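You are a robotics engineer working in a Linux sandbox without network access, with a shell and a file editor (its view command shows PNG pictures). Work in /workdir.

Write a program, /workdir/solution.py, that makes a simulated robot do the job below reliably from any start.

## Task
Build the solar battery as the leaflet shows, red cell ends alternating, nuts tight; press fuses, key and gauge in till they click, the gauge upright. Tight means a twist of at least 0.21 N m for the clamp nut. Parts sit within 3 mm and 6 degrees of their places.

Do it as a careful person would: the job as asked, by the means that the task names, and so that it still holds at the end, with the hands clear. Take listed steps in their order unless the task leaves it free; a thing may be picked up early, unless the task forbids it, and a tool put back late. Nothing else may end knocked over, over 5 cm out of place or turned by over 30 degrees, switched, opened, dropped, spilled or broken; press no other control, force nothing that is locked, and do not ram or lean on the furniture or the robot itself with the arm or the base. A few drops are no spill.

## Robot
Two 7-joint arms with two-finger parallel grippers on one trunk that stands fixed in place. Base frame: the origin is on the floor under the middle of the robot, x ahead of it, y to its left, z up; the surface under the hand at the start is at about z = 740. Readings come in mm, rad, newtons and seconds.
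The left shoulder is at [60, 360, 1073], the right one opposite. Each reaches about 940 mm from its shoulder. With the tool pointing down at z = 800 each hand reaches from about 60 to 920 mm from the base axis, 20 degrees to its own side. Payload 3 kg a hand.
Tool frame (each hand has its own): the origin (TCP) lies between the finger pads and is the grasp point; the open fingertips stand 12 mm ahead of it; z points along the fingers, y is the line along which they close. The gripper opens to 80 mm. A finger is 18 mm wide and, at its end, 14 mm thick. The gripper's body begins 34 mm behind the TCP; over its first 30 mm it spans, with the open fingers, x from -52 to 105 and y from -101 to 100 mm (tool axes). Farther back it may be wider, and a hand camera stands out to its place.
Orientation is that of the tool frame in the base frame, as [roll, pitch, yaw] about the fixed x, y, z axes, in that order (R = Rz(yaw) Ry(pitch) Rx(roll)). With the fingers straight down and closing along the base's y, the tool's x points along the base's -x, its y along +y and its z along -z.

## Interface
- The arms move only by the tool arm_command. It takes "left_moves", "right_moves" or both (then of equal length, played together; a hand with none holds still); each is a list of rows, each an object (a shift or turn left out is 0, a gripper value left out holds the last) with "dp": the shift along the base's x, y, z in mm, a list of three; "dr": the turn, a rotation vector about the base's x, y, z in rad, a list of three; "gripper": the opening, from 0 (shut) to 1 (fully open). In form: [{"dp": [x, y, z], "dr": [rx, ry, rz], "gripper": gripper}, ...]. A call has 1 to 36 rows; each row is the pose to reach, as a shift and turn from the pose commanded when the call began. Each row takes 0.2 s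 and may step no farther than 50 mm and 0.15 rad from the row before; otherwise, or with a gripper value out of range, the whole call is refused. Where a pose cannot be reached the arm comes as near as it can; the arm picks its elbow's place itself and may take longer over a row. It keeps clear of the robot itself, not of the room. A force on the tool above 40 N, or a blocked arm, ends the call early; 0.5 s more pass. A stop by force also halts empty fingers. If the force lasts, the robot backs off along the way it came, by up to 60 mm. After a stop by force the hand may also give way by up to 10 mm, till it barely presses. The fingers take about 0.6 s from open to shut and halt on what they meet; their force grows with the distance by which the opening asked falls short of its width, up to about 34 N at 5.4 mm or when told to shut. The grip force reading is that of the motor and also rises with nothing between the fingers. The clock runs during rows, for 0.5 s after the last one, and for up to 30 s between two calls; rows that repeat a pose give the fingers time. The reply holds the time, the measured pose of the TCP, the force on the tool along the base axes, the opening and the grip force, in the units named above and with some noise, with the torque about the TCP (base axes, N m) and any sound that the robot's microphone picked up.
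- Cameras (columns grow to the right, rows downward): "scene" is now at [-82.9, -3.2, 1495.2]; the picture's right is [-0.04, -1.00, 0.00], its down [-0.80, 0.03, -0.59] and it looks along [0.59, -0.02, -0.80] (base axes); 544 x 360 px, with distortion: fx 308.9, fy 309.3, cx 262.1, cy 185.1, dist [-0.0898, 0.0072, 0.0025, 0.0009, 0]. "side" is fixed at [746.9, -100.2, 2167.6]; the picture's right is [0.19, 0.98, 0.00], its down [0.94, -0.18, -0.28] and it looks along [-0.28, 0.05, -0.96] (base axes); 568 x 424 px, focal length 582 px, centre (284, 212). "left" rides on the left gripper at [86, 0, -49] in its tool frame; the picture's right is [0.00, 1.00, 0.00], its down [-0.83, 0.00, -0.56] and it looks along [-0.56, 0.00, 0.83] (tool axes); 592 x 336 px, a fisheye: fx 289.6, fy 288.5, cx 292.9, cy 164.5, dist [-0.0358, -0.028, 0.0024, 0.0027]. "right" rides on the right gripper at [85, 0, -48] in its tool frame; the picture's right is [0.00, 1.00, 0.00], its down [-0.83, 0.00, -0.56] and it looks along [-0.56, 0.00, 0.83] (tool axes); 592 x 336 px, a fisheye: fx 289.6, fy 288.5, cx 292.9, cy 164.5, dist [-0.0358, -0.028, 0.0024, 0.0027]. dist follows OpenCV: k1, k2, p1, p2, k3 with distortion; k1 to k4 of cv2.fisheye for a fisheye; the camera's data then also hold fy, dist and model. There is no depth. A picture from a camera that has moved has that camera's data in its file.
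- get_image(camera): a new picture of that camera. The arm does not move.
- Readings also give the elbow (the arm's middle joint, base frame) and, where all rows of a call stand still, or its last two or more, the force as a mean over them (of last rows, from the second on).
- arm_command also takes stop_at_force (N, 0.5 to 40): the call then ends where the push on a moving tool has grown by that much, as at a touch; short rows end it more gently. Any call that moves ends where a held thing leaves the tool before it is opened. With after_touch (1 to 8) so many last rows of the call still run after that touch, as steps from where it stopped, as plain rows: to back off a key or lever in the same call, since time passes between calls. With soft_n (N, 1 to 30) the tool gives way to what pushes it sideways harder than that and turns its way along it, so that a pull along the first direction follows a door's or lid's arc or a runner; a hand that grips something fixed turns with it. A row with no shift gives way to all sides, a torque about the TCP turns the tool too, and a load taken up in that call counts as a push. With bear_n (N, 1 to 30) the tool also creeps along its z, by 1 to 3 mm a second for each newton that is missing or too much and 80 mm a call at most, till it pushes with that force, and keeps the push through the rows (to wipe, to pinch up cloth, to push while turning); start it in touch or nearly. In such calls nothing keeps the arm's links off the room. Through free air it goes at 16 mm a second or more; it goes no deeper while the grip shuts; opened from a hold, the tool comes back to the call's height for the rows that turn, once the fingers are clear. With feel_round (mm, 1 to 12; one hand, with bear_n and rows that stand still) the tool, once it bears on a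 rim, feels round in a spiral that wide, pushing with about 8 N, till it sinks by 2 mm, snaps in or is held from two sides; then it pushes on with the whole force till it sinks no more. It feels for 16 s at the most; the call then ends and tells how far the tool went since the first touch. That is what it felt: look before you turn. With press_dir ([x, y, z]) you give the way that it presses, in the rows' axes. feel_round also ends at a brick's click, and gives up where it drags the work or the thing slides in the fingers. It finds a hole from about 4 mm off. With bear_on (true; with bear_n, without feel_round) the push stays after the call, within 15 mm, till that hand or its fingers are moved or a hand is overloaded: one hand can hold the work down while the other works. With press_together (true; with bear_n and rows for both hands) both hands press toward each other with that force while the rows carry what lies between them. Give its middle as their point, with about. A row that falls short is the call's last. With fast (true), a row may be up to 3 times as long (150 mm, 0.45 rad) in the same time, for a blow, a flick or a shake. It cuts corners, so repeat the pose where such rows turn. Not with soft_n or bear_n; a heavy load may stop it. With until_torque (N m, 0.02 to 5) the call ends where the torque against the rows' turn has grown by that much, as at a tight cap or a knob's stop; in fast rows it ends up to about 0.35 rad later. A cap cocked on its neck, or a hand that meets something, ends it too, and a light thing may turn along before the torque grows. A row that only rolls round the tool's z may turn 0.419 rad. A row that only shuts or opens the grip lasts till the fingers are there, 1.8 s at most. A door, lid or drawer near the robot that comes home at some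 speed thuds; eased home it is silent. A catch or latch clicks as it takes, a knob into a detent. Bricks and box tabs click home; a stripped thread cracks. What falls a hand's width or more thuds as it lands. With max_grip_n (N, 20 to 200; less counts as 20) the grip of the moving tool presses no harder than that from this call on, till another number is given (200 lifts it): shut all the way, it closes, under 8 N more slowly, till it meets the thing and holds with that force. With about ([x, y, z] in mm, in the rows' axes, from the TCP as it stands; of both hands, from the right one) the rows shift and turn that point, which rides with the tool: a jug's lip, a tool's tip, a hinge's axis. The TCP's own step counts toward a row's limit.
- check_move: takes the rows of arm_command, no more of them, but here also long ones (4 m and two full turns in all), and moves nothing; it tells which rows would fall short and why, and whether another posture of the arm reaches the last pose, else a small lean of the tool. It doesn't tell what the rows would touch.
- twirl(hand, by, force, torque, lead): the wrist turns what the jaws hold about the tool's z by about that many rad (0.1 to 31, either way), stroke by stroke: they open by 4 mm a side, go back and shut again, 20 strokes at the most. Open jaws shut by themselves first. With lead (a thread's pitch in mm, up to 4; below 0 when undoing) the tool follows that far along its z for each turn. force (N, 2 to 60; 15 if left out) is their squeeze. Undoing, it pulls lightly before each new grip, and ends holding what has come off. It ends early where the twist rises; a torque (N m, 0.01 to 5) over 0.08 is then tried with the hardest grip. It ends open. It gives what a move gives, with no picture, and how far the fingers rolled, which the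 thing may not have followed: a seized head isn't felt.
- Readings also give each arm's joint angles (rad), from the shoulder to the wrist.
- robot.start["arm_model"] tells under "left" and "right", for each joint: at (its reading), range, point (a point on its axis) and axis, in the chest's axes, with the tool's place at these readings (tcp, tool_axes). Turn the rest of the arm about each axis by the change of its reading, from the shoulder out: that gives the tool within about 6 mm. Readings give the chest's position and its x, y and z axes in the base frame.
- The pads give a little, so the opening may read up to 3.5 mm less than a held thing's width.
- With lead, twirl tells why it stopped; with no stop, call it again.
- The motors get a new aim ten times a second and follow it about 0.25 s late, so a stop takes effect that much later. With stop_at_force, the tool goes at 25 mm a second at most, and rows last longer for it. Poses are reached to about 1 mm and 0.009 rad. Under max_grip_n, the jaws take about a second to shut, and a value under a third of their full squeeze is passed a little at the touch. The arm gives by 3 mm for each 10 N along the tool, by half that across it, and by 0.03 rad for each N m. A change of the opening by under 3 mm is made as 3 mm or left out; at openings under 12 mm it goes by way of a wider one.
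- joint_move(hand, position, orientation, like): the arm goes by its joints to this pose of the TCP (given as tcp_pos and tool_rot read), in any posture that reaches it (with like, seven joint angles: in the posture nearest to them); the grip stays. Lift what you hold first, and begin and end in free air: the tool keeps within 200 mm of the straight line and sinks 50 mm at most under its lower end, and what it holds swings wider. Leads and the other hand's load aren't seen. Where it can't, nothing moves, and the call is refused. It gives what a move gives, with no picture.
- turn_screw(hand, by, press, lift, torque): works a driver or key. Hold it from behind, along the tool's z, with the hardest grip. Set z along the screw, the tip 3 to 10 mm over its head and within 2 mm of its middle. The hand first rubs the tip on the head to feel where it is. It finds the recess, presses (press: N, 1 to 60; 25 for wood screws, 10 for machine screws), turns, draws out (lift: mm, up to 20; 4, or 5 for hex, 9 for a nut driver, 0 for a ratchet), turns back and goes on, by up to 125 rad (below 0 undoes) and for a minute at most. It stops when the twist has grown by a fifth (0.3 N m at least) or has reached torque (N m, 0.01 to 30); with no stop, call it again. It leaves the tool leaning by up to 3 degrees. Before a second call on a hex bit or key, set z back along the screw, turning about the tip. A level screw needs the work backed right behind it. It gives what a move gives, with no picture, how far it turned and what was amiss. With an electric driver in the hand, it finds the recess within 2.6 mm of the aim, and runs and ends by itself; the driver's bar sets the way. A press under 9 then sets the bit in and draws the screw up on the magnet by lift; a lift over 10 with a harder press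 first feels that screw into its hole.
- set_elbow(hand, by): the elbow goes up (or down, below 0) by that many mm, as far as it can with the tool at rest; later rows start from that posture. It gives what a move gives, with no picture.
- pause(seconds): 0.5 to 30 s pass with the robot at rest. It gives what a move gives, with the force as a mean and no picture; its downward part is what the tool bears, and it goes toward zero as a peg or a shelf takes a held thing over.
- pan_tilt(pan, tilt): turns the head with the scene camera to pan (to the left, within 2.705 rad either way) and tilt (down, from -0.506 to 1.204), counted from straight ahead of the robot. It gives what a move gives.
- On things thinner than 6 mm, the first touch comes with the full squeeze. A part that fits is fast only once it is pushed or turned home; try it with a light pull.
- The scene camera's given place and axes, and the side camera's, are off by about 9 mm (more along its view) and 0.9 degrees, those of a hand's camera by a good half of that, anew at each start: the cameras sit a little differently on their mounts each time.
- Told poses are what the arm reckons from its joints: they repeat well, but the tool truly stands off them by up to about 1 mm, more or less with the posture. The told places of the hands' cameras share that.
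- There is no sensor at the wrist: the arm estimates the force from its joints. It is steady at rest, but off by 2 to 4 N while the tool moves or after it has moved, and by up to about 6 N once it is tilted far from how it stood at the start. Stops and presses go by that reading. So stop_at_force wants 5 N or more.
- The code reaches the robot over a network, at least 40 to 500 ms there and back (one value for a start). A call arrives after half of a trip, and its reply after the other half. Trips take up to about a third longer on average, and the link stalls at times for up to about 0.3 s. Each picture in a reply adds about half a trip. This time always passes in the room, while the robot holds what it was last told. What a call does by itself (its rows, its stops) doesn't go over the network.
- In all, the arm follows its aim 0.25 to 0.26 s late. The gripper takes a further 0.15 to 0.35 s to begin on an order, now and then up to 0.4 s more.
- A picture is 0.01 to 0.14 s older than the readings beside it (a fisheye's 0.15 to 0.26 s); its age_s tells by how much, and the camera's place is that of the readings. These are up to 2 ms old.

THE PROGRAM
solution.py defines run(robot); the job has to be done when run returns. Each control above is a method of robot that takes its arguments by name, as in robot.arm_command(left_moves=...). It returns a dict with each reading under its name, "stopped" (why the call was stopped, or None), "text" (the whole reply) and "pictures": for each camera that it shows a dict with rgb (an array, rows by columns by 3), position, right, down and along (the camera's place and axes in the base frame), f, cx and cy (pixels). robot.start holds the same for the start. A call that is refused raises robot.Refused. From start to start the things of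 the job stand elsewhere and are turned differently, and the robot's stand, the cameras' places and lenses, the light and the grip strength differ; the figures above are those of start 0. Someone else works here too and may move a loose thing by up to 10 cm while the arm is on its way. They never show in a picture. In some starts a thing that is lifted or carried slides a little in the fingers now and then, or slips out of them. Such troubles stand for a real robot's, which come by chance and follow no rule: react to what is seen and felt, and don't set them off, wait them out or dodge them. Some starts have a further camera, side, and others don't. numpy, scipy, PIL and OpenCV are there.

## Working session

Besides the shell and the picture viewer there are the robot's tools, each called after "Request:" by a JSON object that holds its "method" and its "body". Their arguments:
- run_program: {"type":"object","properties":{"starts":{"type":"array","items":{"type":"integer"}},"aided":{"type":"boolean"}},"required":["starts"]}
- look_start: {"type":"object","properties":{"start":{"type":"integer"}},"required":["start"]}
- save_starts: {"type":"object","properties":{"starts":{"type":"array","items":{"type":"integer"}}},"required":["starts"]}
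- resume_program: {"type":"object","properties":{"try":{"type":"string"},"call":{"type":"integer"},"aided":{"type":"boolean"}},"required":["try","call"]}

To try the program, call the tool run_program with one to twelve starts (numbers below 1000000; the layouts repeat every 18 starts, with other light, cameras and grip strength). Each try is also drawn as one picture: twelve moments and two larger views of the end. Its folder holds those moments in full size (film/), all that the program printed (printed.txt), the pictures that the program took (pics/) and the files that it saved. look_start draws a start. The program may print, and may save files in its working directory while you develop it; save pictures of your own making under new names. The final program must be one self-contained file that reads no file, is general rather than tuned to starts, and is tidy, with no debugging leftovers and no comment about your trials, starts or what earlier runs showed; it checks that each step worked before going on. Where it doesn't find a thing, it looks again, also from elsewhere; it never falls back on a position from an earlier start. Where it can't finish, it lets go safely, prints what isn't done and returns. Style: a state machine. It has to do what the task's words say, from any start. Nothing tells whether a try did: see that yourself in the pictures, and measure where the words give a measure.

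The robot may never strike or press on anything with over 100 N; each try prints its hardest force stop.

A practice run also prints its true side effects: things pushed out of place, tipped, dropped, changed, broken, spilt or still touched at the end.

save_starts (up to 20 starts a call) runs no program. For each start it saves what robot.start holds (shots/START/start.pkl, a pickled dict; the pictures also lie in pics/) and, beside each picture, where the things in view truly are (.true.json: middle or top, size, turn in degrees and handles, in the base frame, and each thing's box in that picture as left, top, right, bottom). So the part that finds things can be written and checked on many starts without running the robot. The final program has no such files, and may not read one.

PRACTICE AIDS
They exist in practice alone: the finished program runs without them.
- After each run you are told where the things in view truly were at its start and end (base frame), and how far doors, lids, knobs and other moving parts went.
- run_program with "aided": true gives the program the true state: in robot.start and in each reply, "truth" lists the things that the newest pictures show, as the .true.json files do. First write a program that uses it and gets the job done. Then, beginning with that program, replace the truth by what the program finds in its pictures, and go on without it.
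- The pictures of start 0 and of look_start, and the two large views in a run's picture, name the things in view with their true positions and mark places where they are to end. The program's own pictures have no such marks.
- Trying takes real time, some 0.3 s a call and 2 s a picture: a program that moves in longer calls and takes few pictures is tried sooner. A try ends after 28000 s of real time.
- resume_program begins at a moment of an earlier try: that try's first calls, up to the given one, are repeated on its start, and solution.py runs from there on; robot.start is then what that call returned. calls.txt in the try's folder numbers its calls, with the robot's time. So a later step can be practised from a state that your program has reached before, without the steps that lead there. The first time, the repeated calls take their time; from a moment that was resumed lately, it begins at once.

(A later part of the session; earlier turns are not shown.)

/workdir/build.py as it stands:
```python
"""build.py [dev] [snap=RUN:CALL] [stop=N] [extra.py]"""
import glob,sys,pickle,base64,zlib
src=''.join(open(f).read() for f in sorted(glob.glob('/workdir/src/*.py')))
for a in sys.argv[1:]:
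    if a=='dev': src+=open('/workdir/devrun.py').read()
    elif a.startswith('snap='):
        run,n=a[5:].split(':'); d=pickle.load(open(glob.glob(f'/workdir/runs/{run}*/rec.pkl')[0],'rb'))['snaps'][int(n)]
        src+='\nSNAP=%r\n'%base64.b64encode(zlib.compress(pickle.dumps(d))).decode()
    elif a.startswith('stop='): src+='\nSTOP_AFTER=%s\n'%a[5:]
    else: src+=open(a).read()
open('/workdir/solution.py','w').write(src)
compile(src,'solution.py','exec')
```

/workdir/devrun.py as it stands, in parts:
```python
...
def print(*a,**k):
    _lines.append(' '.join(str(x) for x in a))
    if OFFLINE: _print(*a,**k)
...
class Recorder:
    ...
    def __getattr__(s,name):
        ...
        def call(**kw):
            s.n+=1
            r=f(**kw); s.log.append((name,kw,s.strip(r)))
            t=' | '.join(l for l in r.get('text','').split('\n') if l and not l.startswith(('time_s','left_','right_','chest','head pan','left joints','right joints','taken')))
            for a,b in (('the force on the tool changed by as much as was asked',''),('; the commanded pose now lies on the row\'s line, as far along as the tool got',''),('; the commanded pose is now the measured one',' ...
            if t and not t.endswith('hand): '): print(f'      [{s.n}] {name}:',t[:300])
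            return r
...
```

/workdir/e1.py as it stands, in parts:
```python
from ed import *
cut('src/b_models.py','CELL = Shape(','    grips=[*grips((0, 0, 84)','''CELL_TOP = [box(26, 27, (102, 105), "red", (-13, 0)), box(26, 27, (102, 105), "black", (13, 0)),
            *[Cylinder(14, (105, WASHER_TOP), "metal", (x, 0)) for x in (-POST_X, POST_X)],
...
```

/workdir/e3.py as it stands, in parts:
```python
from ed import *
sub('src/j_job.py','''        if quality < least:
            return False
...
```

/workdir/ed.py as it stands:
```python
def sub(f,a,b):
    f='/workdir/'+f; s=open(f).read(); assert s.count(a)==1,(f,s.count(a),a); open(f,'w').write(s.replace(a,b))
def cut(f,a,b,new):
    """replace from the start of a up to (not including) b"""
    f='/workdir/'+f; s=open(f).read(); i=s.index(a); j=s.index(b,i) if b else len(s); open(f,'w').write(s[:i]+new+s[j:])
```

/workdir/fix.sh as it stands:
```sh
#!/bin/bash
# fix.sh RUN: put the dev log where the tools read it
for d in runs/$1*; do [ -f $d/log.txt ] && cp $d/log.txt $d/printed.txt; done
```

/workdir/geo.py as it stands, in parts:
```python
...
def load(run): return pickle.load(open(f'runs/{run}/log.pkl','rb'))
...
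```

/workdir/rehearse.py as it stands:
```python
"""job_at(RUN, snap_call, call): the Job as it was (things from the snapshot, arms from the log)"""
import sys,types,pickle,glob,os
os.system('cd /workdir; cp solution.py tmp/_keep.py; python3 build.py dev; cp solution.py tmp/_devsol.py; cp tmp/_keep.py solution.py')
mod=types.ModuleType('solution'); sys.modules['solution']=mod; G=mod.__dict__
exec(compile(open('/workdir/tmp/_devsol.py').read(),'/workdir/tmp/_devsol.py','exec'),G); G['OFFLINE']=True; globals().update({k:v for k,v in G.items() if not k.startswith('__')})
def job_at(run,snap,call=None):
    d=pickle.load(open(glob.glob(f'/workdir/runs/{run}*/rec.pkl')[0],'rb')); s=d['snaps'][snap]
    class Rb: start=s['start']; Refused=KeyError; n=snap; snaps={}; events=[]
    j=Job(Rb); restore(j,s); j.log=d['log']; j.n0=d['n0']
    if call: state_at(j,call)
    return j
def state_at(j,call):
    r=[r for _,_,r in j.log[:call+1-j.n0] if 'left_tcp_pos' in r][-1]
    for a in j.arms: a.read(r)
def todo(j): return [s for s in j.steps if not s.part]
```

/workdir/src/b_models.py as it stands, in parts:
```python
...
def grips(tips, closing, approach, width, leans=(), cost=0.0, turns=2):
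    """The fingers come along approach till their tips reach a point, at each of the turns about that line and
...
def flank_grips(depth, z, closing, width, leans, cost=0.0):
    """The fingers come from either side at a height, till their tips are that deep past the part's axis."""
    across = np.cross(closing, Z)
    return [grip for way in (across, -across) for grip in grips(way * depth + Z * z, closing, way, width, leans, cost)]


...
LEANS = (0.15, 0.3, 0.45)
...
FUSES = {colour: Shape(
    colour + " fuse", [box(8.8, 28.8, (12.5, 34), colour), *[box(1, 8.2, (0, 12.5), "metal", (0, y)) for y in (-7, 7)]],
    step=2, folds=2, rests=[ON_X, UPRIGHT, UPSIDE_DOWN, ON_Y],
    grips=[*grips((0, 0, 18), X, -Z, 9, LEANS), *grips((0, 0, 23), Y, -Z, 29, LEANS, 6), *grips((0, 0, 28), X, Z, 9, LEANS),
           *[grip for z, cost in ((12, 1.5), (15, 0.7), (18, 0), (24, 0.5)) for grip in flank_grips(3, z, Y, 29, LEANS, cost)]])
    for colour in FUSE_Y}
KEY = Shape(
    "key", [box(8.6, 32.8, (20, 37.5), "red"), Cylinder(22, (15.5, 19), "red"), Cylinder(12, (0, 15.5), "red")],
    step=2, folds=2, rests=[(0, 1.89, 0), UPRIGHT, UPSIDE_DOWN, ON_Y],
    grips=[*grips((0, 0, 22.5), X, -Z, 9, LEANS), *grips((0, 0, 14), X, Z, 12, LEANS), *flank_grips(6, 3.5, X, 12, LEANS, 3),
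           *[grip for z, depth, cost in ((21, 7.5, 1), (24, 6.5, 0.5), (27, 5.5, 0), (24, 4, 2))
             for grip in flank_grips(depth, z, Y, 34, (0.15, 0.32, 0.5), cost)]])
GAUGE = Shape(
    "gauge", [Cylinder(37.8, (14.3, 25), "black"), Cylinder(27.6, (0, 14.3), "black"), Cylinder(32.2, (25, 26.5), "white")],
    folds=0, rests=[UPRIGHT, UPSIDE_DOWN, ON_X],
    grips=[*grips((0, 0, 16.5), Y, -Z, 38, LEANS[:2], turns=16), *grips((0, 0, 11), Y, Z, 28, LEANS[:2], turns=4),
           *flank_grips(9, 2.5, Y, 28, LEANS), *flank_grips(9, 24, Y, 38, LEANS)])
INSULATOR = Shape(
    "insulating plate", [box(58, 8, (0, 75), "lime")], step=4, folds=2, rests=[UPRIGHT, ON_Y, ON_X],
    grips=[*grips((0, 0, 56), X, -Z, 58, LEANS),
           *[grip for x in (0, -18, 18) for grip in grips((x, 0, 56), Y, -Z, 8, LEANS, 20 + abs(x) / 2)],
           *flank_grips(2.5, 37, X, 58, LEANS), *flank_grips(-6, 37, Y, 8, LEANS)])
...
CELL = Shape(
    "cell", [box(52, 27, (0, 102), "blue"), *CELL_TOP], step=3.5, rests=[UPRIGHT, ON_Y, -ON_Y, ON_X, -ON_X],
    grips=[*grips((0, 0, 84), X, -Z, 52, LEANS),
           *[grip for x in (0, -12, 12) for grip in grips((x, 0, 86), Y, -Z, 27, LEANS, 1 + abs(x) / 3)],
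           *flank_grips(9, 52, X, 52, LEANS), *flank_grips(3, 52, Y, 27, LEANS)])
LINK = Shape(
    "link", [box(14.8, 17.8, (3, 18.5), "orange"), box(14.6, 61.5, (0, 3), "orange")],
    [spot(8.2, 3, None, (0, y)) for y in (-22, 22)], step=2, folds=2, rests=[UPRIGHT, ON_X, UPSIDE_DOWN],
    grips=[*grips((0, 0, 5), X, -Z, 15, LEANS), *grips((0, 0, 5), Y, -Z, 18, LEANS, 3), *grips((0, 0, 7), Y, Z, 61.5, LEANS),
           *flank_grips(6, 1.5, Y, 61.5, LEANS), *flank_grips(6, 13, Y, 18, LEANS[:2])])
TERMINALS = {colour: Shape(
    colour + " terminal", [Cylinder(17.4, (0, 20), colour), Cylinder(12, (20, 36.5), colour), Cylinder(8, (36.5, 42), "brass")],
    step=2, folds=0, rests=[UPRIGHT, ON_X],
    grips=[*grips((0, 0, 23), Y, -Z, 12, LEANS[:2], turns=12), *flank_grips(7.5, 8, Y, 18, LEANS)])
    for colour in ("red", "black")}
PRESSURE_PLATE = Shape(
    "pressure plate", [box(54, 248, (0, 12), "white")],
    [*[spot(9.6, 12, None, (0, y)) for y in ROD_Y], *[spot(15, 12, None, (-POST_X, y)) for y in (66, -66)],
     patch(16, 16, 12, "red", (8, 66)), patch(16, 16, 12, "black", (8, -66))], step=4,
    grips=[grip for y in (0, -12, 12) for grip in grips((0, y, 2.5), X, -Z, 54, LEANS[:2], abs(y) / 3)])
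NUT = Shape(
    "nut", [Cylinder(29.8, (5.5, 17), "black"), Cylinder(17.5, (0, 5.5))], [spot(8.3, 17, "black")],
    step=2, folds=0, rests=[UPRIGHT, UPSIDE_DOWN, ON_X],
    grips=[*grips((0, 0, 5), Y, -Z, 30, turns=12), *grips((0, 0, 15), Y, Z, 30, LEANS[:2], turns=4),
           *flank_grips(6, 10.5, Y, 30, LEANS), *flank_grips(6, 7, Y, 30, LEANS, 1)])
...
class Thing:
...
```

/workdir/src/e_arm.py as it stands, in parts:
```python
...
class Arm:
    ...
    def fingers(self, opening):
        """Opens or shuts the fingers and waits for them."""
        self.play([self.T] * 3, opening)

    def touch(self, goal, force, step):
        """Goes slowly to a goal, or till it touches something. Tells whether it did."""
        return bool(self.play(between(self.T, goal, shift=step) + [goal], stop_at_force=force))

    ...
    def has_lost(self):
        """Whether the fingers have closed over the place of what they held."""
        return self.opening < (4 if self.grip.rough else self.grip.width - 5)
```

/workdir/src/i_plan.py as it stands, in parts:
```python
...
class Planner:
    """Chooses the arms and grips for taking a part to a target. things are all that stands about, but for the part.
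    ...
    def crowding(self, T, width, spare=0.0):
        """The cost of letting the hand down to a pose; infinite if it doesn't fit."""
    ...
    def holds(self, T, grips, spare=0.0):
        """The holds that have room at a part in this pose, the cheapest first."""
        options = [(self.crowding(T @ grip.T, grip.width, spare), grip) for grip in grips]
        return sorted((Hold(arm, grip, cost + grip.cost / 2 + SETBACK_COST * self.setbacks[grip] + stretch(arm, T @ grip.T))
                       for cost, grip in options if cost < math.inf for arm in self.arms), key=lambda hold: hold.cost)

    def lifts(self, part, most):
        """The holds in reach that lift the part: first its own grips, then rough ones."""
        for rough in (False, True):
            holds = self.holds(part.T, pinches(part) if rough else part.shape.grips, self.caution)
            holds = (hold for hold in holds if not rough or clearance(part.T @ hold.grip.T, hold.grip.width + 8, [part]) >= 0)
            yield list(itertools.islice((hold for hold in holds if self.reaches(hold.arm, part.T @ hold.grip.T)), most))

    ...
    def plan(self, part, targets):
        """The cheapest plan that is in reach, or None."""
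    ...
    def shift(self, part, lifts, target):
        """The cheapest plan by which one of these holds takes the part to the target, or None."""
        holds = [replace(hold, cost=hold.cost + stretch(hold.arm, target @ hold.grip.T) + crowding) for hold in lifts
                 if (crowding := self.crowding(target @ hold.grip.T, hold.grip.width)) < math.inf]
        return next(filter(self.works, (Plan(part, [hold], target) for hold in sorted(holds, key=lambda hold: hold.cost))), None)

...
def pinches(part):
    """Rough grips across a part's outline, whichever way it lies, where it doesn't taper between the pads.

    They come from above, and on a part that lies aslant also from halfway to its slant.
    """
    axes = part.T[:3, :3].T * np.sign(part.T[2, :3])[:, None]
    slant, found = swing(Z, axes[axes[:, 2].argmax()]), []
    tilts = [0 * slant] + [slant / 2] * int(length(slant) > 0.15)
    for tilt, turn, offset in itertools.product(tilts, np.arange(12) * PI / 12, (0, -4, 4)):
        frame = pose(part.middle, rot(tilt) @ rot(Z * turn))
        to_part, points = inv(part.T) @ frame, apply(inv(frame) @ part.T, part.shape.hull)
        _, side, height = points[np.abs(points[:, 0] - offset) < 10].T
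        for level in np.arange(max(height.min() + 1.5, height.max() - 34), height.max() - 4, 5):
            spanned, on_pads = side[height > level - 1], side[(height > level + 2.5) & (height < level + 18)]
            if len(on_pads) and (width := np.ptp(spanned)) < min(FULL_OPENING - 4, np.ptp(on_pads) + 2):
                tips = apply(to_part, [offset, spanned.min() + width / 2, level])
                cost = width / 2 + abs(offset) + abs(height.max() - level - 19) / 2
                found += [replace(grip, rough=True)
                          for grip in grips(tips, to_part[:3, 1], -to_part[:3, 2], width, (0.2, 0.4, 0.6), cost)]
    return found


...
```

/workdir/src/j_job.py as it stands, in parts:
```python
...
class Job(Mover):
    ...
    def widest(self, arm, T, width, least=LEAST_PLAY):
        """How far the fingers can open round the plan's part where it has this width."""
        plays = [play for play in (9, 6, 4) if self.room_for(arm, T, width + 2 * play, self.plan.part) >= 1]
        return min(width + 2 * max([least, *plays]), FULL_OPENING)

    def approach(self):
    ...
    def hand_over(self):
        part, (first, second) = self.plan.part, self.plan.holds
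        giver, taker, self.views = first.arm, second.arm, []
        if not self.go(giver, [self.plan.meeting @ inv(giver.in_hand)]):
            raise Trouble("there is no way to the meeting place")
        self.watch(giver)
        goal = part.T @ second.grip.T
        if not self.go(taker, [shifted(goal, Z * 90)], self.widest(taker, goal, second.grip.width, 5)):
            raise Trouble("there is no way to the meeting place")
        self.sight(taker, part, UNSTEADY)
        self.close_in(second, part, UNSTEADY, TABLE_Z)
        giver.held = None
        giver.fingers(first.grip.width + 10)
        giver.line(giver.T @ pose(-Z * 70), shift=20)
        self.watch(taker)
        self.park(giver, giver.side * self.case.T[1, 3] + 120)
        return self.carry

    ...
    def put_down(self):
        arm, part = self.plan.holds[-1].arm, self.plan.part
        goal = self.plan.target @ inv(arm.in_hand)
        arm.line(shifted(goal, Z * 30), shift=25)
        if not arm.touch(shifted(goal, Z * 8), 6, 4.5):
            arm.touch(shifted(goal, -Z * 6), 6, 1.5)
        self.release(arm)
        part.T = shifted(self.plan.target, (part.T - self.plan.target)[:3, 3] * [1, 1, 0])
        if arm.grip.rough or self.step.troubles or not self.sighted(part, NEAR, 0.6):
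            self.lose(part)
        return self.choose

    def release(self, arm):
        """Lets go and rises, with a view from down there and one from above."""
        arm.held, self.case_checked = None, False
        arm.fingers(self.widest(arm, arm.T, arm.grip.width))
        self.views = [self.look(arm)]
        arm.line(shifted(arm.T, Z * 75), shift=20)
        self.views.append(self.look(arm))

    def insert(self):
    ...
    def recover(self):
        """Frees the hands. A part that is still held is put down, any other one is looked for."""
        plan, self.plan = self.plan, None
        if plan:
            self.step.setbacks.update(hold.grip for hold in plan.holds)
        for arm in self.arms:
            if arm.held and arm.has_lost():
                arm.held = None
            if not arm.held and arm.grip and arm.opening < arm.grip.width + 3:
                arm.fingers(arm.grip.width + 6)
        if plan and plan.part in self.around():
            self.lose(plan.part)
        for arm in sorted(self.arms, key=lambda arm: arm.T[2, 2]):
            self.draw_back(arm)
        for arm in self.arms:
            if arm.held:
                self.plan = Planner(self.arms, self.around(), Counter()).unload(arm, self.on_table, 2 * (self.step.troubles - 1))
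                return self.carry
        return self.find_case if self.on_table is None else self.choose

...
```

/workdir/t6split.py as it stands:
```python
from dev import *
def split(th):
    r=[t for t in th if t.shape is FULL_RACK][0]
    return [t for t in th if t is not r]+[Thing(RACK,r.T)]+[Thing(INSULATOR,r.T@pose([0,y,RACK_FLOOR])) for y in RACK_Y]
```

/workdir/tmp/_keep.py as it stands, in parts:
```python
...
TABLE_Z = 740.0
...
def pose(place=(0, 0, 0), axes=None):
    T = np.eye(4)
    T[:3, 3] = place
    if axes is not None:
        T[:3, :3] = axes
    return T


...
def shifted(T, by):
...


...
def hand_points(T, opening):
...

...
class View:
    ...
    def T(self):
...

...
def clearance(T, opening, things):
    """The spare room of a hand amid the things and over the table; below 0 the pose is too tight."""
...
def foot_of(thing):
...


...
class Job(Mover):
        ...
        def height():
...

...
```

```bash
cd /workdir && ./fix.sh 021; grep -v "^    case\|in hand" runs/021_start57/printed.txt | cut -c1-200 | head -30
```

```text
      [806] arm_command: stops so far: 1, the hardest at 40 N
      [808] arm_command: stops so far: 1, the hardest at 40 N
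      [810] arm_command: stops so far: 1, the hardest at 40 N
    FOUND nut [ 603. -203.  777.] up [-1.  0. -0.] 0.53
@811 nut at [ 603. -203.  777.] left w30 p[-8.  0.  6.] z[0.96 0.   0.3 ] > w30 p[ 0.  0. 17.] z[ 0.  0. -1.] to [570. -10. 887.] yaw 1.6 cpu 4
      [812] arm_command: stops so far: 1, the hardest at 40 N
      [813] arm_command: stops so far: 1, the hardest at 40 N
    sight 814 [0. 0. 0.] [0. 0. 0.] 0.42 NOT
nut: the nut is not where it was
      [815] arm_command: stops so far: 1, the hardest at 40 N
      [816] arm_command: stops so far: 1, the hardest at 40 N
      [817] arm_command: stops so far: 1, the hardest at 40 N
      [819] arm_command: stops so far: 1, the hardest at 40 N
      [821] arm_command: stops so far: 1, the hardest at 40 N
    FOUND nut [ 602. -204.  770.] up [-0.  0.  1.] 0.82
@822 nut at [ 602. -204.  770.] right w30 p[ 0.  0. 17.] z[ 0.  0. -1.] to [570. -10. 887.] yaw 1.0 cpu 6
      [823] arm_command: stops so far: 1, the hardest at 40 N
      [824] joint_move: stops so far: 1, the hardest at 40 N
      [825] arm_command: stops so far: 1, the hardest at 40 N
    sight 826 [-0.2 -0.5  0.9] [ 0.1 -0.  -0. ] 0.77 
      [827] arm_command: stops so far: 1, the hardest at 40 N
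    sight 828 [-0.   0.2 -0.4] [0.1 0.  0. ] 0.79 
      [829] arm_command: stops so far: 1, the hardest at 40 N
      [830] arm_command: stops so far: 1, the hardest at 40 N
    sight 831 [-0.2 -0.1  0.3] [0.1 0.1 0.1] 0.8 
      [832] arm_command: stops so far: 1, the hardest at 40 N
      [834] arm_command: stops so far: 1, the hardest at 40 N
      [835] arm_command: stops so far: 1, the hardest at 40 N
      [837] arm_command: stops so far: 1, the hardest at 40 N
      [839] arm_command: stops so far: 1, the hardest at 40 N
```

```bash
cd /workdir && sed -i 's/            if t and not t.endswith/            t=__import__("re").sub(r"stops so far: \\d+, the hardest at \\d+ N( \\| )?","",t)\n            if t and not t.endswith/' devrun.py; cat > t37.py <<'E'
# t37.py RUN lo hi: calls
import pickle,sys,glob,numpy as np
from scipy.spatial.transform import Rotation as R
d=pickle.load(open(glob.glob(f'runs/{sys.argv[1]}*/rec.pkl')[0],'rb'))
for n in range(int(sys.argv[2]),int(sys.argv[3])+1):
    if n-d['n0']>=len(d['log']): break
    nm,kw,r=d['log'][n-d['n0']]
    if 'left_tcp_pos' not in r: continue
    a=kw.get('hand') or ('left' if 'left_moves' in kw else 'right'); rows=kw.get(a+'_moves',[{}])
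    print(n,nm[:5],a,len(rows),'dp',np.round(rows[-1].get('dp',0)),'g',rows[0].get('gripper') and round(rows[0]['gripper']*80),'->',np.round(r[a+'_tcp_pos']),R.from_euler('xyz',r[a+'_tool_rot']).as_matrix()[:,2].round(2),r[a+'_grip_width'],np.round(r[a+'_contact_force']),(r['stopped'] or '')[:40])
E
python3 t37.py 020 667 685
```

```text
667 arm_c right 36 dp [ -52. -227.  200.] g None -> [ 428.   -7. 1075.] [0.36 0.92 0.16] 61.2 [-1. -1. -3.] 
669 arm_c left 16 dp [  16. -579.   93.] g 28 -> [ 436.   10. 1173.] [-0.05 -0.14 -0.99] 27.6 [-1.  0. -0.] 
671 arm_c left 3 dp [  1.   0. -50.] g None -> [ 436.   11. 1122.] [-0.07 -0.16 -0.98] 27.6 [-1.  0.  0.] 
673 arm_c left 2 dp [-1. -1. -8.] g None -> [ 436.   10. 1115.] [-0.05 -0.15 -0.99] 27.6 [ 2. -0.  1.] 
674 arm_c left 9 dp [ -0.   0. -32.] g None -> [ 436.    9. 1092.] [-0.05 -0.16 -0.99] 27.6 [-0. -0.  2.] stopped in row 8 (left hand): the force 
675 arm_c left 3 dp [0. 0. 0.] g 68 -> [ 435.   10. 1091.] [-0.05 -0.15 -0.99] 36.6 [-1.  1.  0.] 
676 arm_c left 5 dp [ 0.  0. 70.] g None -> [ 435.   13. 1110.] [-0.05 -0.14 -0.99] 36.9 [-1.  1. -0.] stopped in row 4 (left hand): the force 
677 arm_c left 3 dp [0. 0. 0.] g 68 -> [ 435.   13. 1109.] [-0.05 -0.14 -0.99] 36.6 [-1. -1.  1.] 
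678 arm_c left 5 dp [ 0.  0. 70.] g None -> [ 436.   15. 1130.] [-0.05 -0.12 -0.99] 67.5 [1. 1. 5.] stopped in row 4 (left hand): the force 
679 arm_c left 17 dp [-16. 635. -50.] g None -> [ 419.  651. 1078.] [-0.  0. -1.] 36.9 [-0. -0. -0.] 
680 arm_c right 34 dp [  72.  287. -241.] g None -> [500. 286. 867.] [ 0.22  0.   -0.97] 0.0 [1. 0. 0.] 
681 arm_c right 3 dp [0. 0. 0.] g 68 -> [500. 286. 867.] [ 0.22  0.   -0.97] 67.2 [1. 0. 0.] 
682 arm_c left 3 dp [0. 0. 0.] g 68 -> [ 419.  650. 1078.] [-0.  0. -1.] 67.8 [ 0. -0.  1.] 
683 arm_c right 5 dp [ 0.  0. 67.] g None -> [500. 286. 934.] [ 0.22  0.   -0.97] 67.2 [ 0.  0. -1.] 
684 arm_c right 20 dp [ -80. -756.  146.] g None -> [ 419. -470. 1079.] [ 0.  0. -1.] 67.2 [-1.  0.  1.] 
685 arm_c left 7 dp [   1. -180.    2.] g None -> [ 420.  470. 1080.] [ 0.   -0.01 -1.  ] 67.8 [-1. -0.  1.] 
```

```bash
cd /workdir && cat > tmp/e.py <<'E'
import sys; sys.path.insert(0,'/workdir')
from ed import *
sub('src/b_models.py','flank_grips(6, 13, Y, 18, LEANS[:2])','flank_grips(6, 15.5, Y, 18, LEANS[:2])')
sub('src/e_arm.py','''    def touch(self,''','''    def let_go(self, opening):
        self.held = self.grip = None
        self.fingers(opening)

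    def touch(self,''')
sub('src/j_job.py','''        giver.held = None
        giver.fingers(first.grip.width + 10)
''','''        giver.let_go(first.grip.width + 10)
''')
sub('src/j_job.py','''        if arm.grip.rough or self.step.troubles or''','''        if self.plan.holds[-1].grip.rough or self.step.troubles or''')
sub('src/j_job.py','''        arm.held, self.case_checked = None, False
        arm.fingers(self.widest(arm, arm.T, arm.grip.width))
''','''        arm.held, self.case_checked = None, False
        arm.let_go(self.widest(arm, arm.T, arm.grip.width))
''')
sub('src/j_job.py','''            if arm.held and arm.has_lost():
                arm.held = None
            if not arm.held and arm.grip and arm.opening < arm.grip.width + 3:
                arm.fingers(arm.grip.width + 6)
''','''            if arm.grip and (not arm.held or arm.has_lost()):
                arm.let_go(max(arm.opening, arm.grip.width + 6))
''')
sub('src/j_job.py','''                arm.held = None
                arm.fingers(arm.grip.width + 8)
''','''                arm.let_go(arm.grip.width + 8)
''')
E
python3 tmp/e.py; cat > tmp/q.py <<'E'
import sys; sys.path.insert(0,'/workdir')
from dev import *
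up=pose([0,0,2000])
for s in [FUSES['red'],KEY,GAUGE,INSULATOR,CELL,LINK,TERMINALS['red'],PRESSURE_PLATE,NUT]:
    out={}
    for g in s.grips:
        c=min(clearance(shifted(up@g.T,-g.approach*b),g.width+2*p,[Thing(s,up)]) for p in (5,9) for b in (0,8,16))
        k=(g.width,'top' if g.approach[2]<-0.9 else 'bot' if g.approach[2]>0.9 else 'side',round((g.T[:3,3]+3*g.T[:3,2])[2]) if abs(g.approach[2])<0.1 else 0); out[k]=min(out.get(k,99),round(c+1,1))
    print(s.name,{k:v for k,v in out.items() if v<3})
E
python3 tmp/q.py
```

```text
red fuse {}
key {(12, 'bot', 0): np.float64(1.5), (12, 'side', 4): np.float64(0.1)}
gauge {(28, 'side', 2): np.float64(0.2)}
insulating plate {}
cell {(27, 'side', 52): np.float64(2.6)}
link {(18, 'top', 0): np.float64(1.8), (18, 'side', 16): np.float64(1.9), (18, 'side', 15): np.float64(1.2)}
red terminal {}
pressure plate {}
nut {}
```

```bash
cd /workdir && cat > tmp/q.py <<'E'
import sys; sys.path.insert(0,'/workdir')
from dev import *
up=pose([0,0,2000])
for s,w in [(KEY,12),(GAUGE,28),(LINK,18)]:
    out={}
    for g in s.grips:
        if g.width==w and abs(g.approach[2])<0.1:
            c=min(clearance(shifted(up@g.T,-g.approach*b),g.width+2*p,[Thing(s,up)]) for p in (2.5,5,9) for b in (0,8,16))
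            out[round(g.T[2,2],2)]=round(float(c)+1,1)
    print(s.name,out)
E
python3 tmp/q.py
```

```text
key {np.float64(0.0): 2.5, np.float64(-0.15): 2.1, np.float64(-0.3): 1.4, np.float64(-0.43): 0.9, np.float64(0.15): 1.8, np.float64(0.3): 0.7, np.float64(0.43): -0.0}
gauge {np.float64(0.0): 2.3, np.float64(-0.15): 1.1, np.float64(-0.3): 0.1, np.float64(-0.43): -0.7, np.float64(0.15): 1.6, np.float64(0.3): 0.5, np.float64(0.43): -0.2}
link {np.float64(0.0): 2.6, np.float64(-0.15): 2.3, np.float64(-0.3): 1.2, np.float64(0.15): 2.6, np.float64(0.3): 1.9}
```

```bash
cd /workdir && cat > tmp/e.py <<'E'
import sys; sys.path.insert(0,'/workdir')
from ed import *
sub('src/b_models.py','flank_grips(6, 3.5, X, 12, LEANS, 3)','flank_grips(6, 2, X, 12, LEANS, 3)')
sub('src/b_models.py','flank_grips(9, 2.5, Y, 28, LEANS)','flank_grips(9, 1, Y, 28, LEANS[:2])')
sub('src/b_models.py','grips((0, 0, 5), Y, -Z, 18, LEANS, 3)','grips((0, 0, 6.5), Y, -Z, 18, LEANS, 3)')
E
python3 tmp/e.py; python3 build.py dev snap=020_start56:544 stop=15 && echo ok
```

```text
ok
```

Request:
{"method": "resume_program", "body": {"try": "020_start56", "call": 544}}

```text
start 56: the program ran to its end; ended at 1122 s after 79 calls; force stops 0; side effects: none; picture: runs/022_start56/film.png
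truly, at the start (base frame, mm): battery cell middle [639.0, 82.0, 798.0], turned -1.0 degrees; battery cell middle [574.0, 182.0, 798.0], turned -26.0 degrees; battery cell middle [440.0, 351.0, 798.0], turned 146.0 degrees; battery cell middle [735.0, 227.0, 798.0], turned -138.0 degrees; insulating plate middle [352.0, 229.0, 782.0], turned -79.0 degrees; copper link middle [430.0, -448.0, 749.0], turned -174.0 degrees; insulating plate middle [361.0, 185.0, 782.0], turned -79.0 degrees; copper link middle [527.0, -235.0, 749.0], turned -87.0 degrees; insulating plate middle [369.0, 140.0, 782.0], turned -79.0 degrees; copper link middle [451.0, -242.0, 749.0], turned -136.0 degrees; red terminal middle [479.0, -322.0, 761.0], turned 85.0 degrees; black terminal middle [322.0, -272.0, 761.0], turned -145.0 degrees; pressure plate middle [371.0, -43.0, 746.0], turned -97.0 degrees; clamp nut middle [367.0, -201.0, 748.0], turned 0.0 degrees; clamp nut middle [373.0, -286.0, 748.0], turned -170.0 degrees; red fuse middle [327.0, -126.0, 751.0], turned -97.0 degrees
truly, at the end (base frame, mm): battery cell middle [571.0, -116.0, 806.0], turned 90.0 degrees; battery cell middle [570.0, 16.0, 806.0], turned -90.0 degrees; battery cell middle [570.0, -28.0, 806.0], turned 90.0 degrees; battery cell middle [570.0, -72.0, 806.0], turned -90.0 degrees; insulating plate middle [570.0, -94.0, 785.0], turned 90.0 degrees; copper link middle [555.0, -49.0, 865.0], turned -90.0 degrees; insulating plate middle [570.0, -50.0, 785.0], turned -90.0 degrees; copper link middle [585.0, -5.0, 865.0], turned -90.0 degrees; insulating plate middle [571.0, -6.0, 785.0], turned -90.0 degrees; copper link middle [586.0, -94.0, 865.0], turned -90.0 degrees; red terminal middle [479.0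, -322.0, 761.0], turned 85.0 degrees; black terminal middle [322.0, -272.0, 761.0], turned -145.0 degrees; pressure plate middle [371.0, -43.0, 746.0], turned -97.0 degrees; clamp nut middle [367.0, -201.0, 748.0], turned 0.0 degrees; clamp nut middle [373.0, -286.0, 748.0], turned -170.0 degrees; red fuse middle [490.0, 48.0, 777.0], turned 90.0 degrees
STOP at call 623
not done: red terminal, black terminal, pressure plate, nut, nut
calls 623 cpu 9 done 15 troubles [('link', 1), ('link', 1)]
```

```bash
cd /workdir && ./fix.sh 022; grep -v "^    case\|in hand\|sight" runs/022_start56/printed.txt | cut -c1-200 | head -30
```

```text
@544 link at [479. 200. 751.] left w62 p[ 0.  0. -5.] z[0. 0. 1.] > w18 p[-6.  0. 16.] z[1. 0. 0.] to [480. 209. 747.] yaw 1.6 cpu 1
    FOUND link [482. 199. 747.] up [-1. -0. -0.] 0.81
@586 link at [482. 199. 747.] left w62 p[-8.  0.  1.] z[0.96 0.   0.3 ] > w15 p[-0.  0. 18.] z[ 0.   -0.15 -0.99] to [586. -95. 855.] yaw 1.6 cpu 7
    sunk [ 0.59 -0.42  2.62] [ 0.  -0.8  0.6]
    check [ 0.6  -0.31  2.1 ] [ 0.9  0.1 -0.1] 0.82 [0.92 0.96] [6328. 2583.]
STOP at call 623
not done: red terminal, black terminal, pressure plate, nut, nut
calls 623 cpu 9 done 15 troubles [('link', 1), ('link', 1)]
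```

```bash
cd /workdir && export OMP_NUM_THREADS=1 OPENBLAS_NUM_THREADS=1; python3 t6.py 0 1 2 3 4 5 6 8 11 14 16 2>&1 | cut -c1-170; python3 build.py dev && timeout 300 python3 smoke.py 3 2>&1 | tail -2 | cut -c1-200
```

```text
0  r> r> l(pressure plate) r> r> l r l l(insulating plate) l l l l r(link) r l r r r r l r r 13
1  r> l(blue fuse) l> r> r> r l l l l l l r r r r l r l l r 13
blue fuse right w38 p[-9. -1. 18.] z[ 1.  0. -0.] rough cost 12.7 2.1 ('ASIDE', array([425.39, -47.59, 744.44]), array([300.66,   3.01, 744.4 ]))
2  l> r(blue fuse~) r> l(yellow fuse) l> r> r r r l l l l r r r r r r r l r 15
3  r> l> l(yellow fuse) r> r> r r l l l l l l r r r l l l r r 13
4  r> r> l(yellow fuse) r> l(pressure plate) l(key) r> r l l l l l l l l l r r l l l r 13
5  r> r> l(yellow fuse) r> r> r l l l(insulating plate) l l l l l l r r l l l l r 14
key right w20 p[-16.   0.   8.] z[ 0.99 -0.    0.16] rough cost 10.1 2.9 ('ASIDE', array([ 618.72, -150.36,  750.5 ]), array([ 407.03, -227.8 ,  756.41]))
6  r> r> l(pressure plate) r> r(key~) r> r r l l l l l r r r r(link) r r r r r l 13
8  r> r(blue fuse) l> r> r> l l l l l l l l l r r l l l l r 13
yellow fuse right w40 p[-11.   0.  18.] z[ 0.98 -0.19 -0.06] rough cost 14.0 2.4 ('ASIDE', array([508.11, -25.85, 744.38]), array([ 656.09, -134.52,  744.4 ]))
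11  r> r(blue fuse) r> r(yellow fuse~) r> r(pressure plate) l> l l l l l l l r l l r(link) l l l r r r 15
blue fuse left w36 p[-11.  -2.  17.] z[0.98 0.08 0.18] rough cost 13.6 2.3 ('ASIDE', array([594.36, -76.55, 744.53]), array([ 363.27, -116.98,  744.4 ]))
key right w21 p[-18.   1.   8.] z[ 0.97 -0.2   0.14] rough cost 11.0 2.7 ('ASIDE', array([ 799.21, -207.81,  750.51]), array([ 757.58, -242.83,  756.41]))
14  r> l(blue fuse~) l> l(yellow fuse) l> r(key~) r> r l l l l l l l l r r l r l l r 18
16  l> r> l> r> r r l l l l l l(cell) r r r r r r l r(nut) l r 13
calls 524 cpu 21 done 20 troubles []
start 3 calls 333 rows 2511
```

```bash
cd /workdir && export OMP_NUM_THREADS=1 OPENBLAS_NUM_THREADS=1; mv src src_new; cp -r old/src_run018 src; python3 t6.py 2 6 11 14 2>&1 | cut -c1-170; rm -r src; mv src_new src
```

```text
blue fuse right w38 p[-9. -1. 18.] z[ 1.  0. -0.] rough cost 9.8 2.3 ('ASIDE', array([425.39, -47.59, 744.44]), array([300.66,   3.01, 744.4 ]))
2  l> r(blue fuse~) r> l(yellow fuse) l> r> r r r l l l l r r r r r r r l r 16
key right w41 p[-5. -0. 18.] z[0.95 0.15 0.28] rough cost 11.9 1.7 ('ASIDE', array([ 618.72, -150.36,  750.5 ]), array([ 407.03, -227.8 ,  756.41]))
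6  r> r> l(pressure plate) r> r(key~) r> l l l l l l l r r r r(link) r r r r r l 12
yellow fuse right w40 p[-11.   1.  18.] z[ 0.96 -0.28 -0.1 ] rough cost 12.5 2.7 ('ASIDE', array([508.11, -25.85, 744.38]), array([ 656.09, -134.52,  744.4 ]))
11  r> r(blue fuse) r> r(yellow fuse~) r> r(pressure plate) l> l l l l l l l r l l l l l r r r 14
blue fuse left w36 p[-11.  -2.  17.] z[0.96 0.13 0.27] rough cost 10.7 2.9 ('ASIDE', array([594.36, -76.55, 744.53]), array([ 363.27, -116.98,  744.4 ]))
key right w39 p[-6. -4. 20.] z[ 0.98 -0.09  0.2 ] rough cost 12.4 1.7 ('ASIDE', array([ 799.21, -207.81,  750.51]), array([ 757.58, -242.83,  756.41]))
14  r> l(blue fuse~) l> l(yellow fuse) l> r(key~) r> r l l l l l l l l r r l r l l r 19
```

```bash
cd /workdir && export OMP_NUM_THREADS=1 OPENBLAS_NUM_THREADS=1; python3 - <<'E'
from ed import *
sub('src/i_plan.py','abs(height.max() - level - 19) / 2','2 * (level - height.min())')
E
python3 t6.py 6 14 2>&1 | cut -c1-170;  python3 t35.py 018_start65 018_start64:477 018_start56:516 018_start63:511 | grep plan; python3 build.py dev
```

```text
key right w39 p[-4. -1. 17.] z[0.93 0.2  0.31] rough cost 13.6 3.6 ('ASIDE', array([ 618.72, -150.36,  750.5 ]), array([ 407.03, -227.8 ,  756.41]))
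6  r> r> l(pressure plate) r> r(key~) r> r r l l l l l r r r r(link) r r r r r l 16
blue fuse left w36 p[-11.  -2.  17.] z[0.98 0.08 0.18] rough cost 12.2 2.9 ('ASIDE', array([594.36, -76.55, 744.53]), array([ 363.27, -116.98,  744.4 ]))
key right w39 p[-5. -4. 21.] z[ 0.98 -0.13  0.16] rough cost 13.9 3.1 ('ASIDE', array([ 799.21, -207.81,  750.51]), array([ 757.58, -242.83,  756.41]))
14  r> l(blue fuse~) l> l(yellow fuse) l> r(key~) r> r l l l l l l l l r r l r l l r 21
  plan None 9.0
  plan ('cell', [('right', 44, True, array([-0., -0., -1.]))], array([ 548., -123.,  766.])) 4.7
  plan ('link', [('left', 17, True, array([ 0.28,  0.28, -0.92]))], array([480., 200., 759.])) 6.8
  plan ('link', [('right', 18, True, array([ 0.56,  0.  , -0.83]))], array([ 440., -240.,  740.])) 3.7
```

```bash
cd /workdir && export OMP_NUM_THREADS=1 OPENBLAS_NUM_THREADS=1; cat > tmp/q.py <<'E'
import sys; sys.path.insert(0,'/workdir')
from rehearse import *
j=job_at('018_start65',560); p=[t for t in j.things if t.shape is CELL and not t.fitted][0]
P=Planner(j.arms,[t for t in j.things if t is not p],Counter())
L=list(P.lifts(p,40))[1]
for h in L[::4]:
    T=p.T@h.grip.T; print(h.arm.name,round(h.cost,1),round(h.grip.width),T[:3,3].round(),T[:3,2].round(2),(hand_points(T,h.grip.width+5)[:,2].min()-TABLE_Z).round(1))
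print(foot_of(p))
E
python3 tmp/q.py
```

```text
left 24.5 60 [441. 391. 768.] [-0.17  0.3  -0.94] 1.3
left 25.3 61 [440. 391. 768.] [ 0.22  0.25 -0.94] 1.4
left 26.4 60 [445. 391. 768.] [-0.17  0.3  -0.94] 1.2
left 26.9 60 [445. 391. 768.] [-0.17  0.3  -0.94] 1.2
left 27.4 61 [436. 391. 768.] [ 0.22  0.25 -0.94] 1.4
left 27.9 68 [437. 391. 768.] [-0.17  0.25 -0.95] 1.4
left 28.4 61 [441. 390. 771.] [ 0.02  0.3  -0.95] 5.4
left 28.6 60 [441. 390. 771.] [ 0.02  0.3  -0.95] 5.7
left 29.4 61 [441. 390. 771.] [ 0.02  0.3  -0.95] 5.4
left 30.1 60 [445. 389. 771.] [ 0.02  0.3  -0.95] 5.7
741.4649037895325
```

```bash
cd /workdir && export OMP_NUM_THREADS=1 OPENBLAS_NUM_THREADS=1; python3 - <<'E'
from ed import *
sub('src/i_plan.py','self.crowding(target @ hold.grip.T, hold.grip.width)) < math.inf]','self.crowding(shifted(target, 2 * Z) @ hold.grip.T, hold.grip.width)) < math.inf]')
E
python3 t35.py 018_start65 | grep plan; python3 build.py dev
```

```text
  plan ('cell', [('left', 60, True, array([-0.17,  0.3 , -0.94]))], array([345., 498., 766.])) 6.9
```

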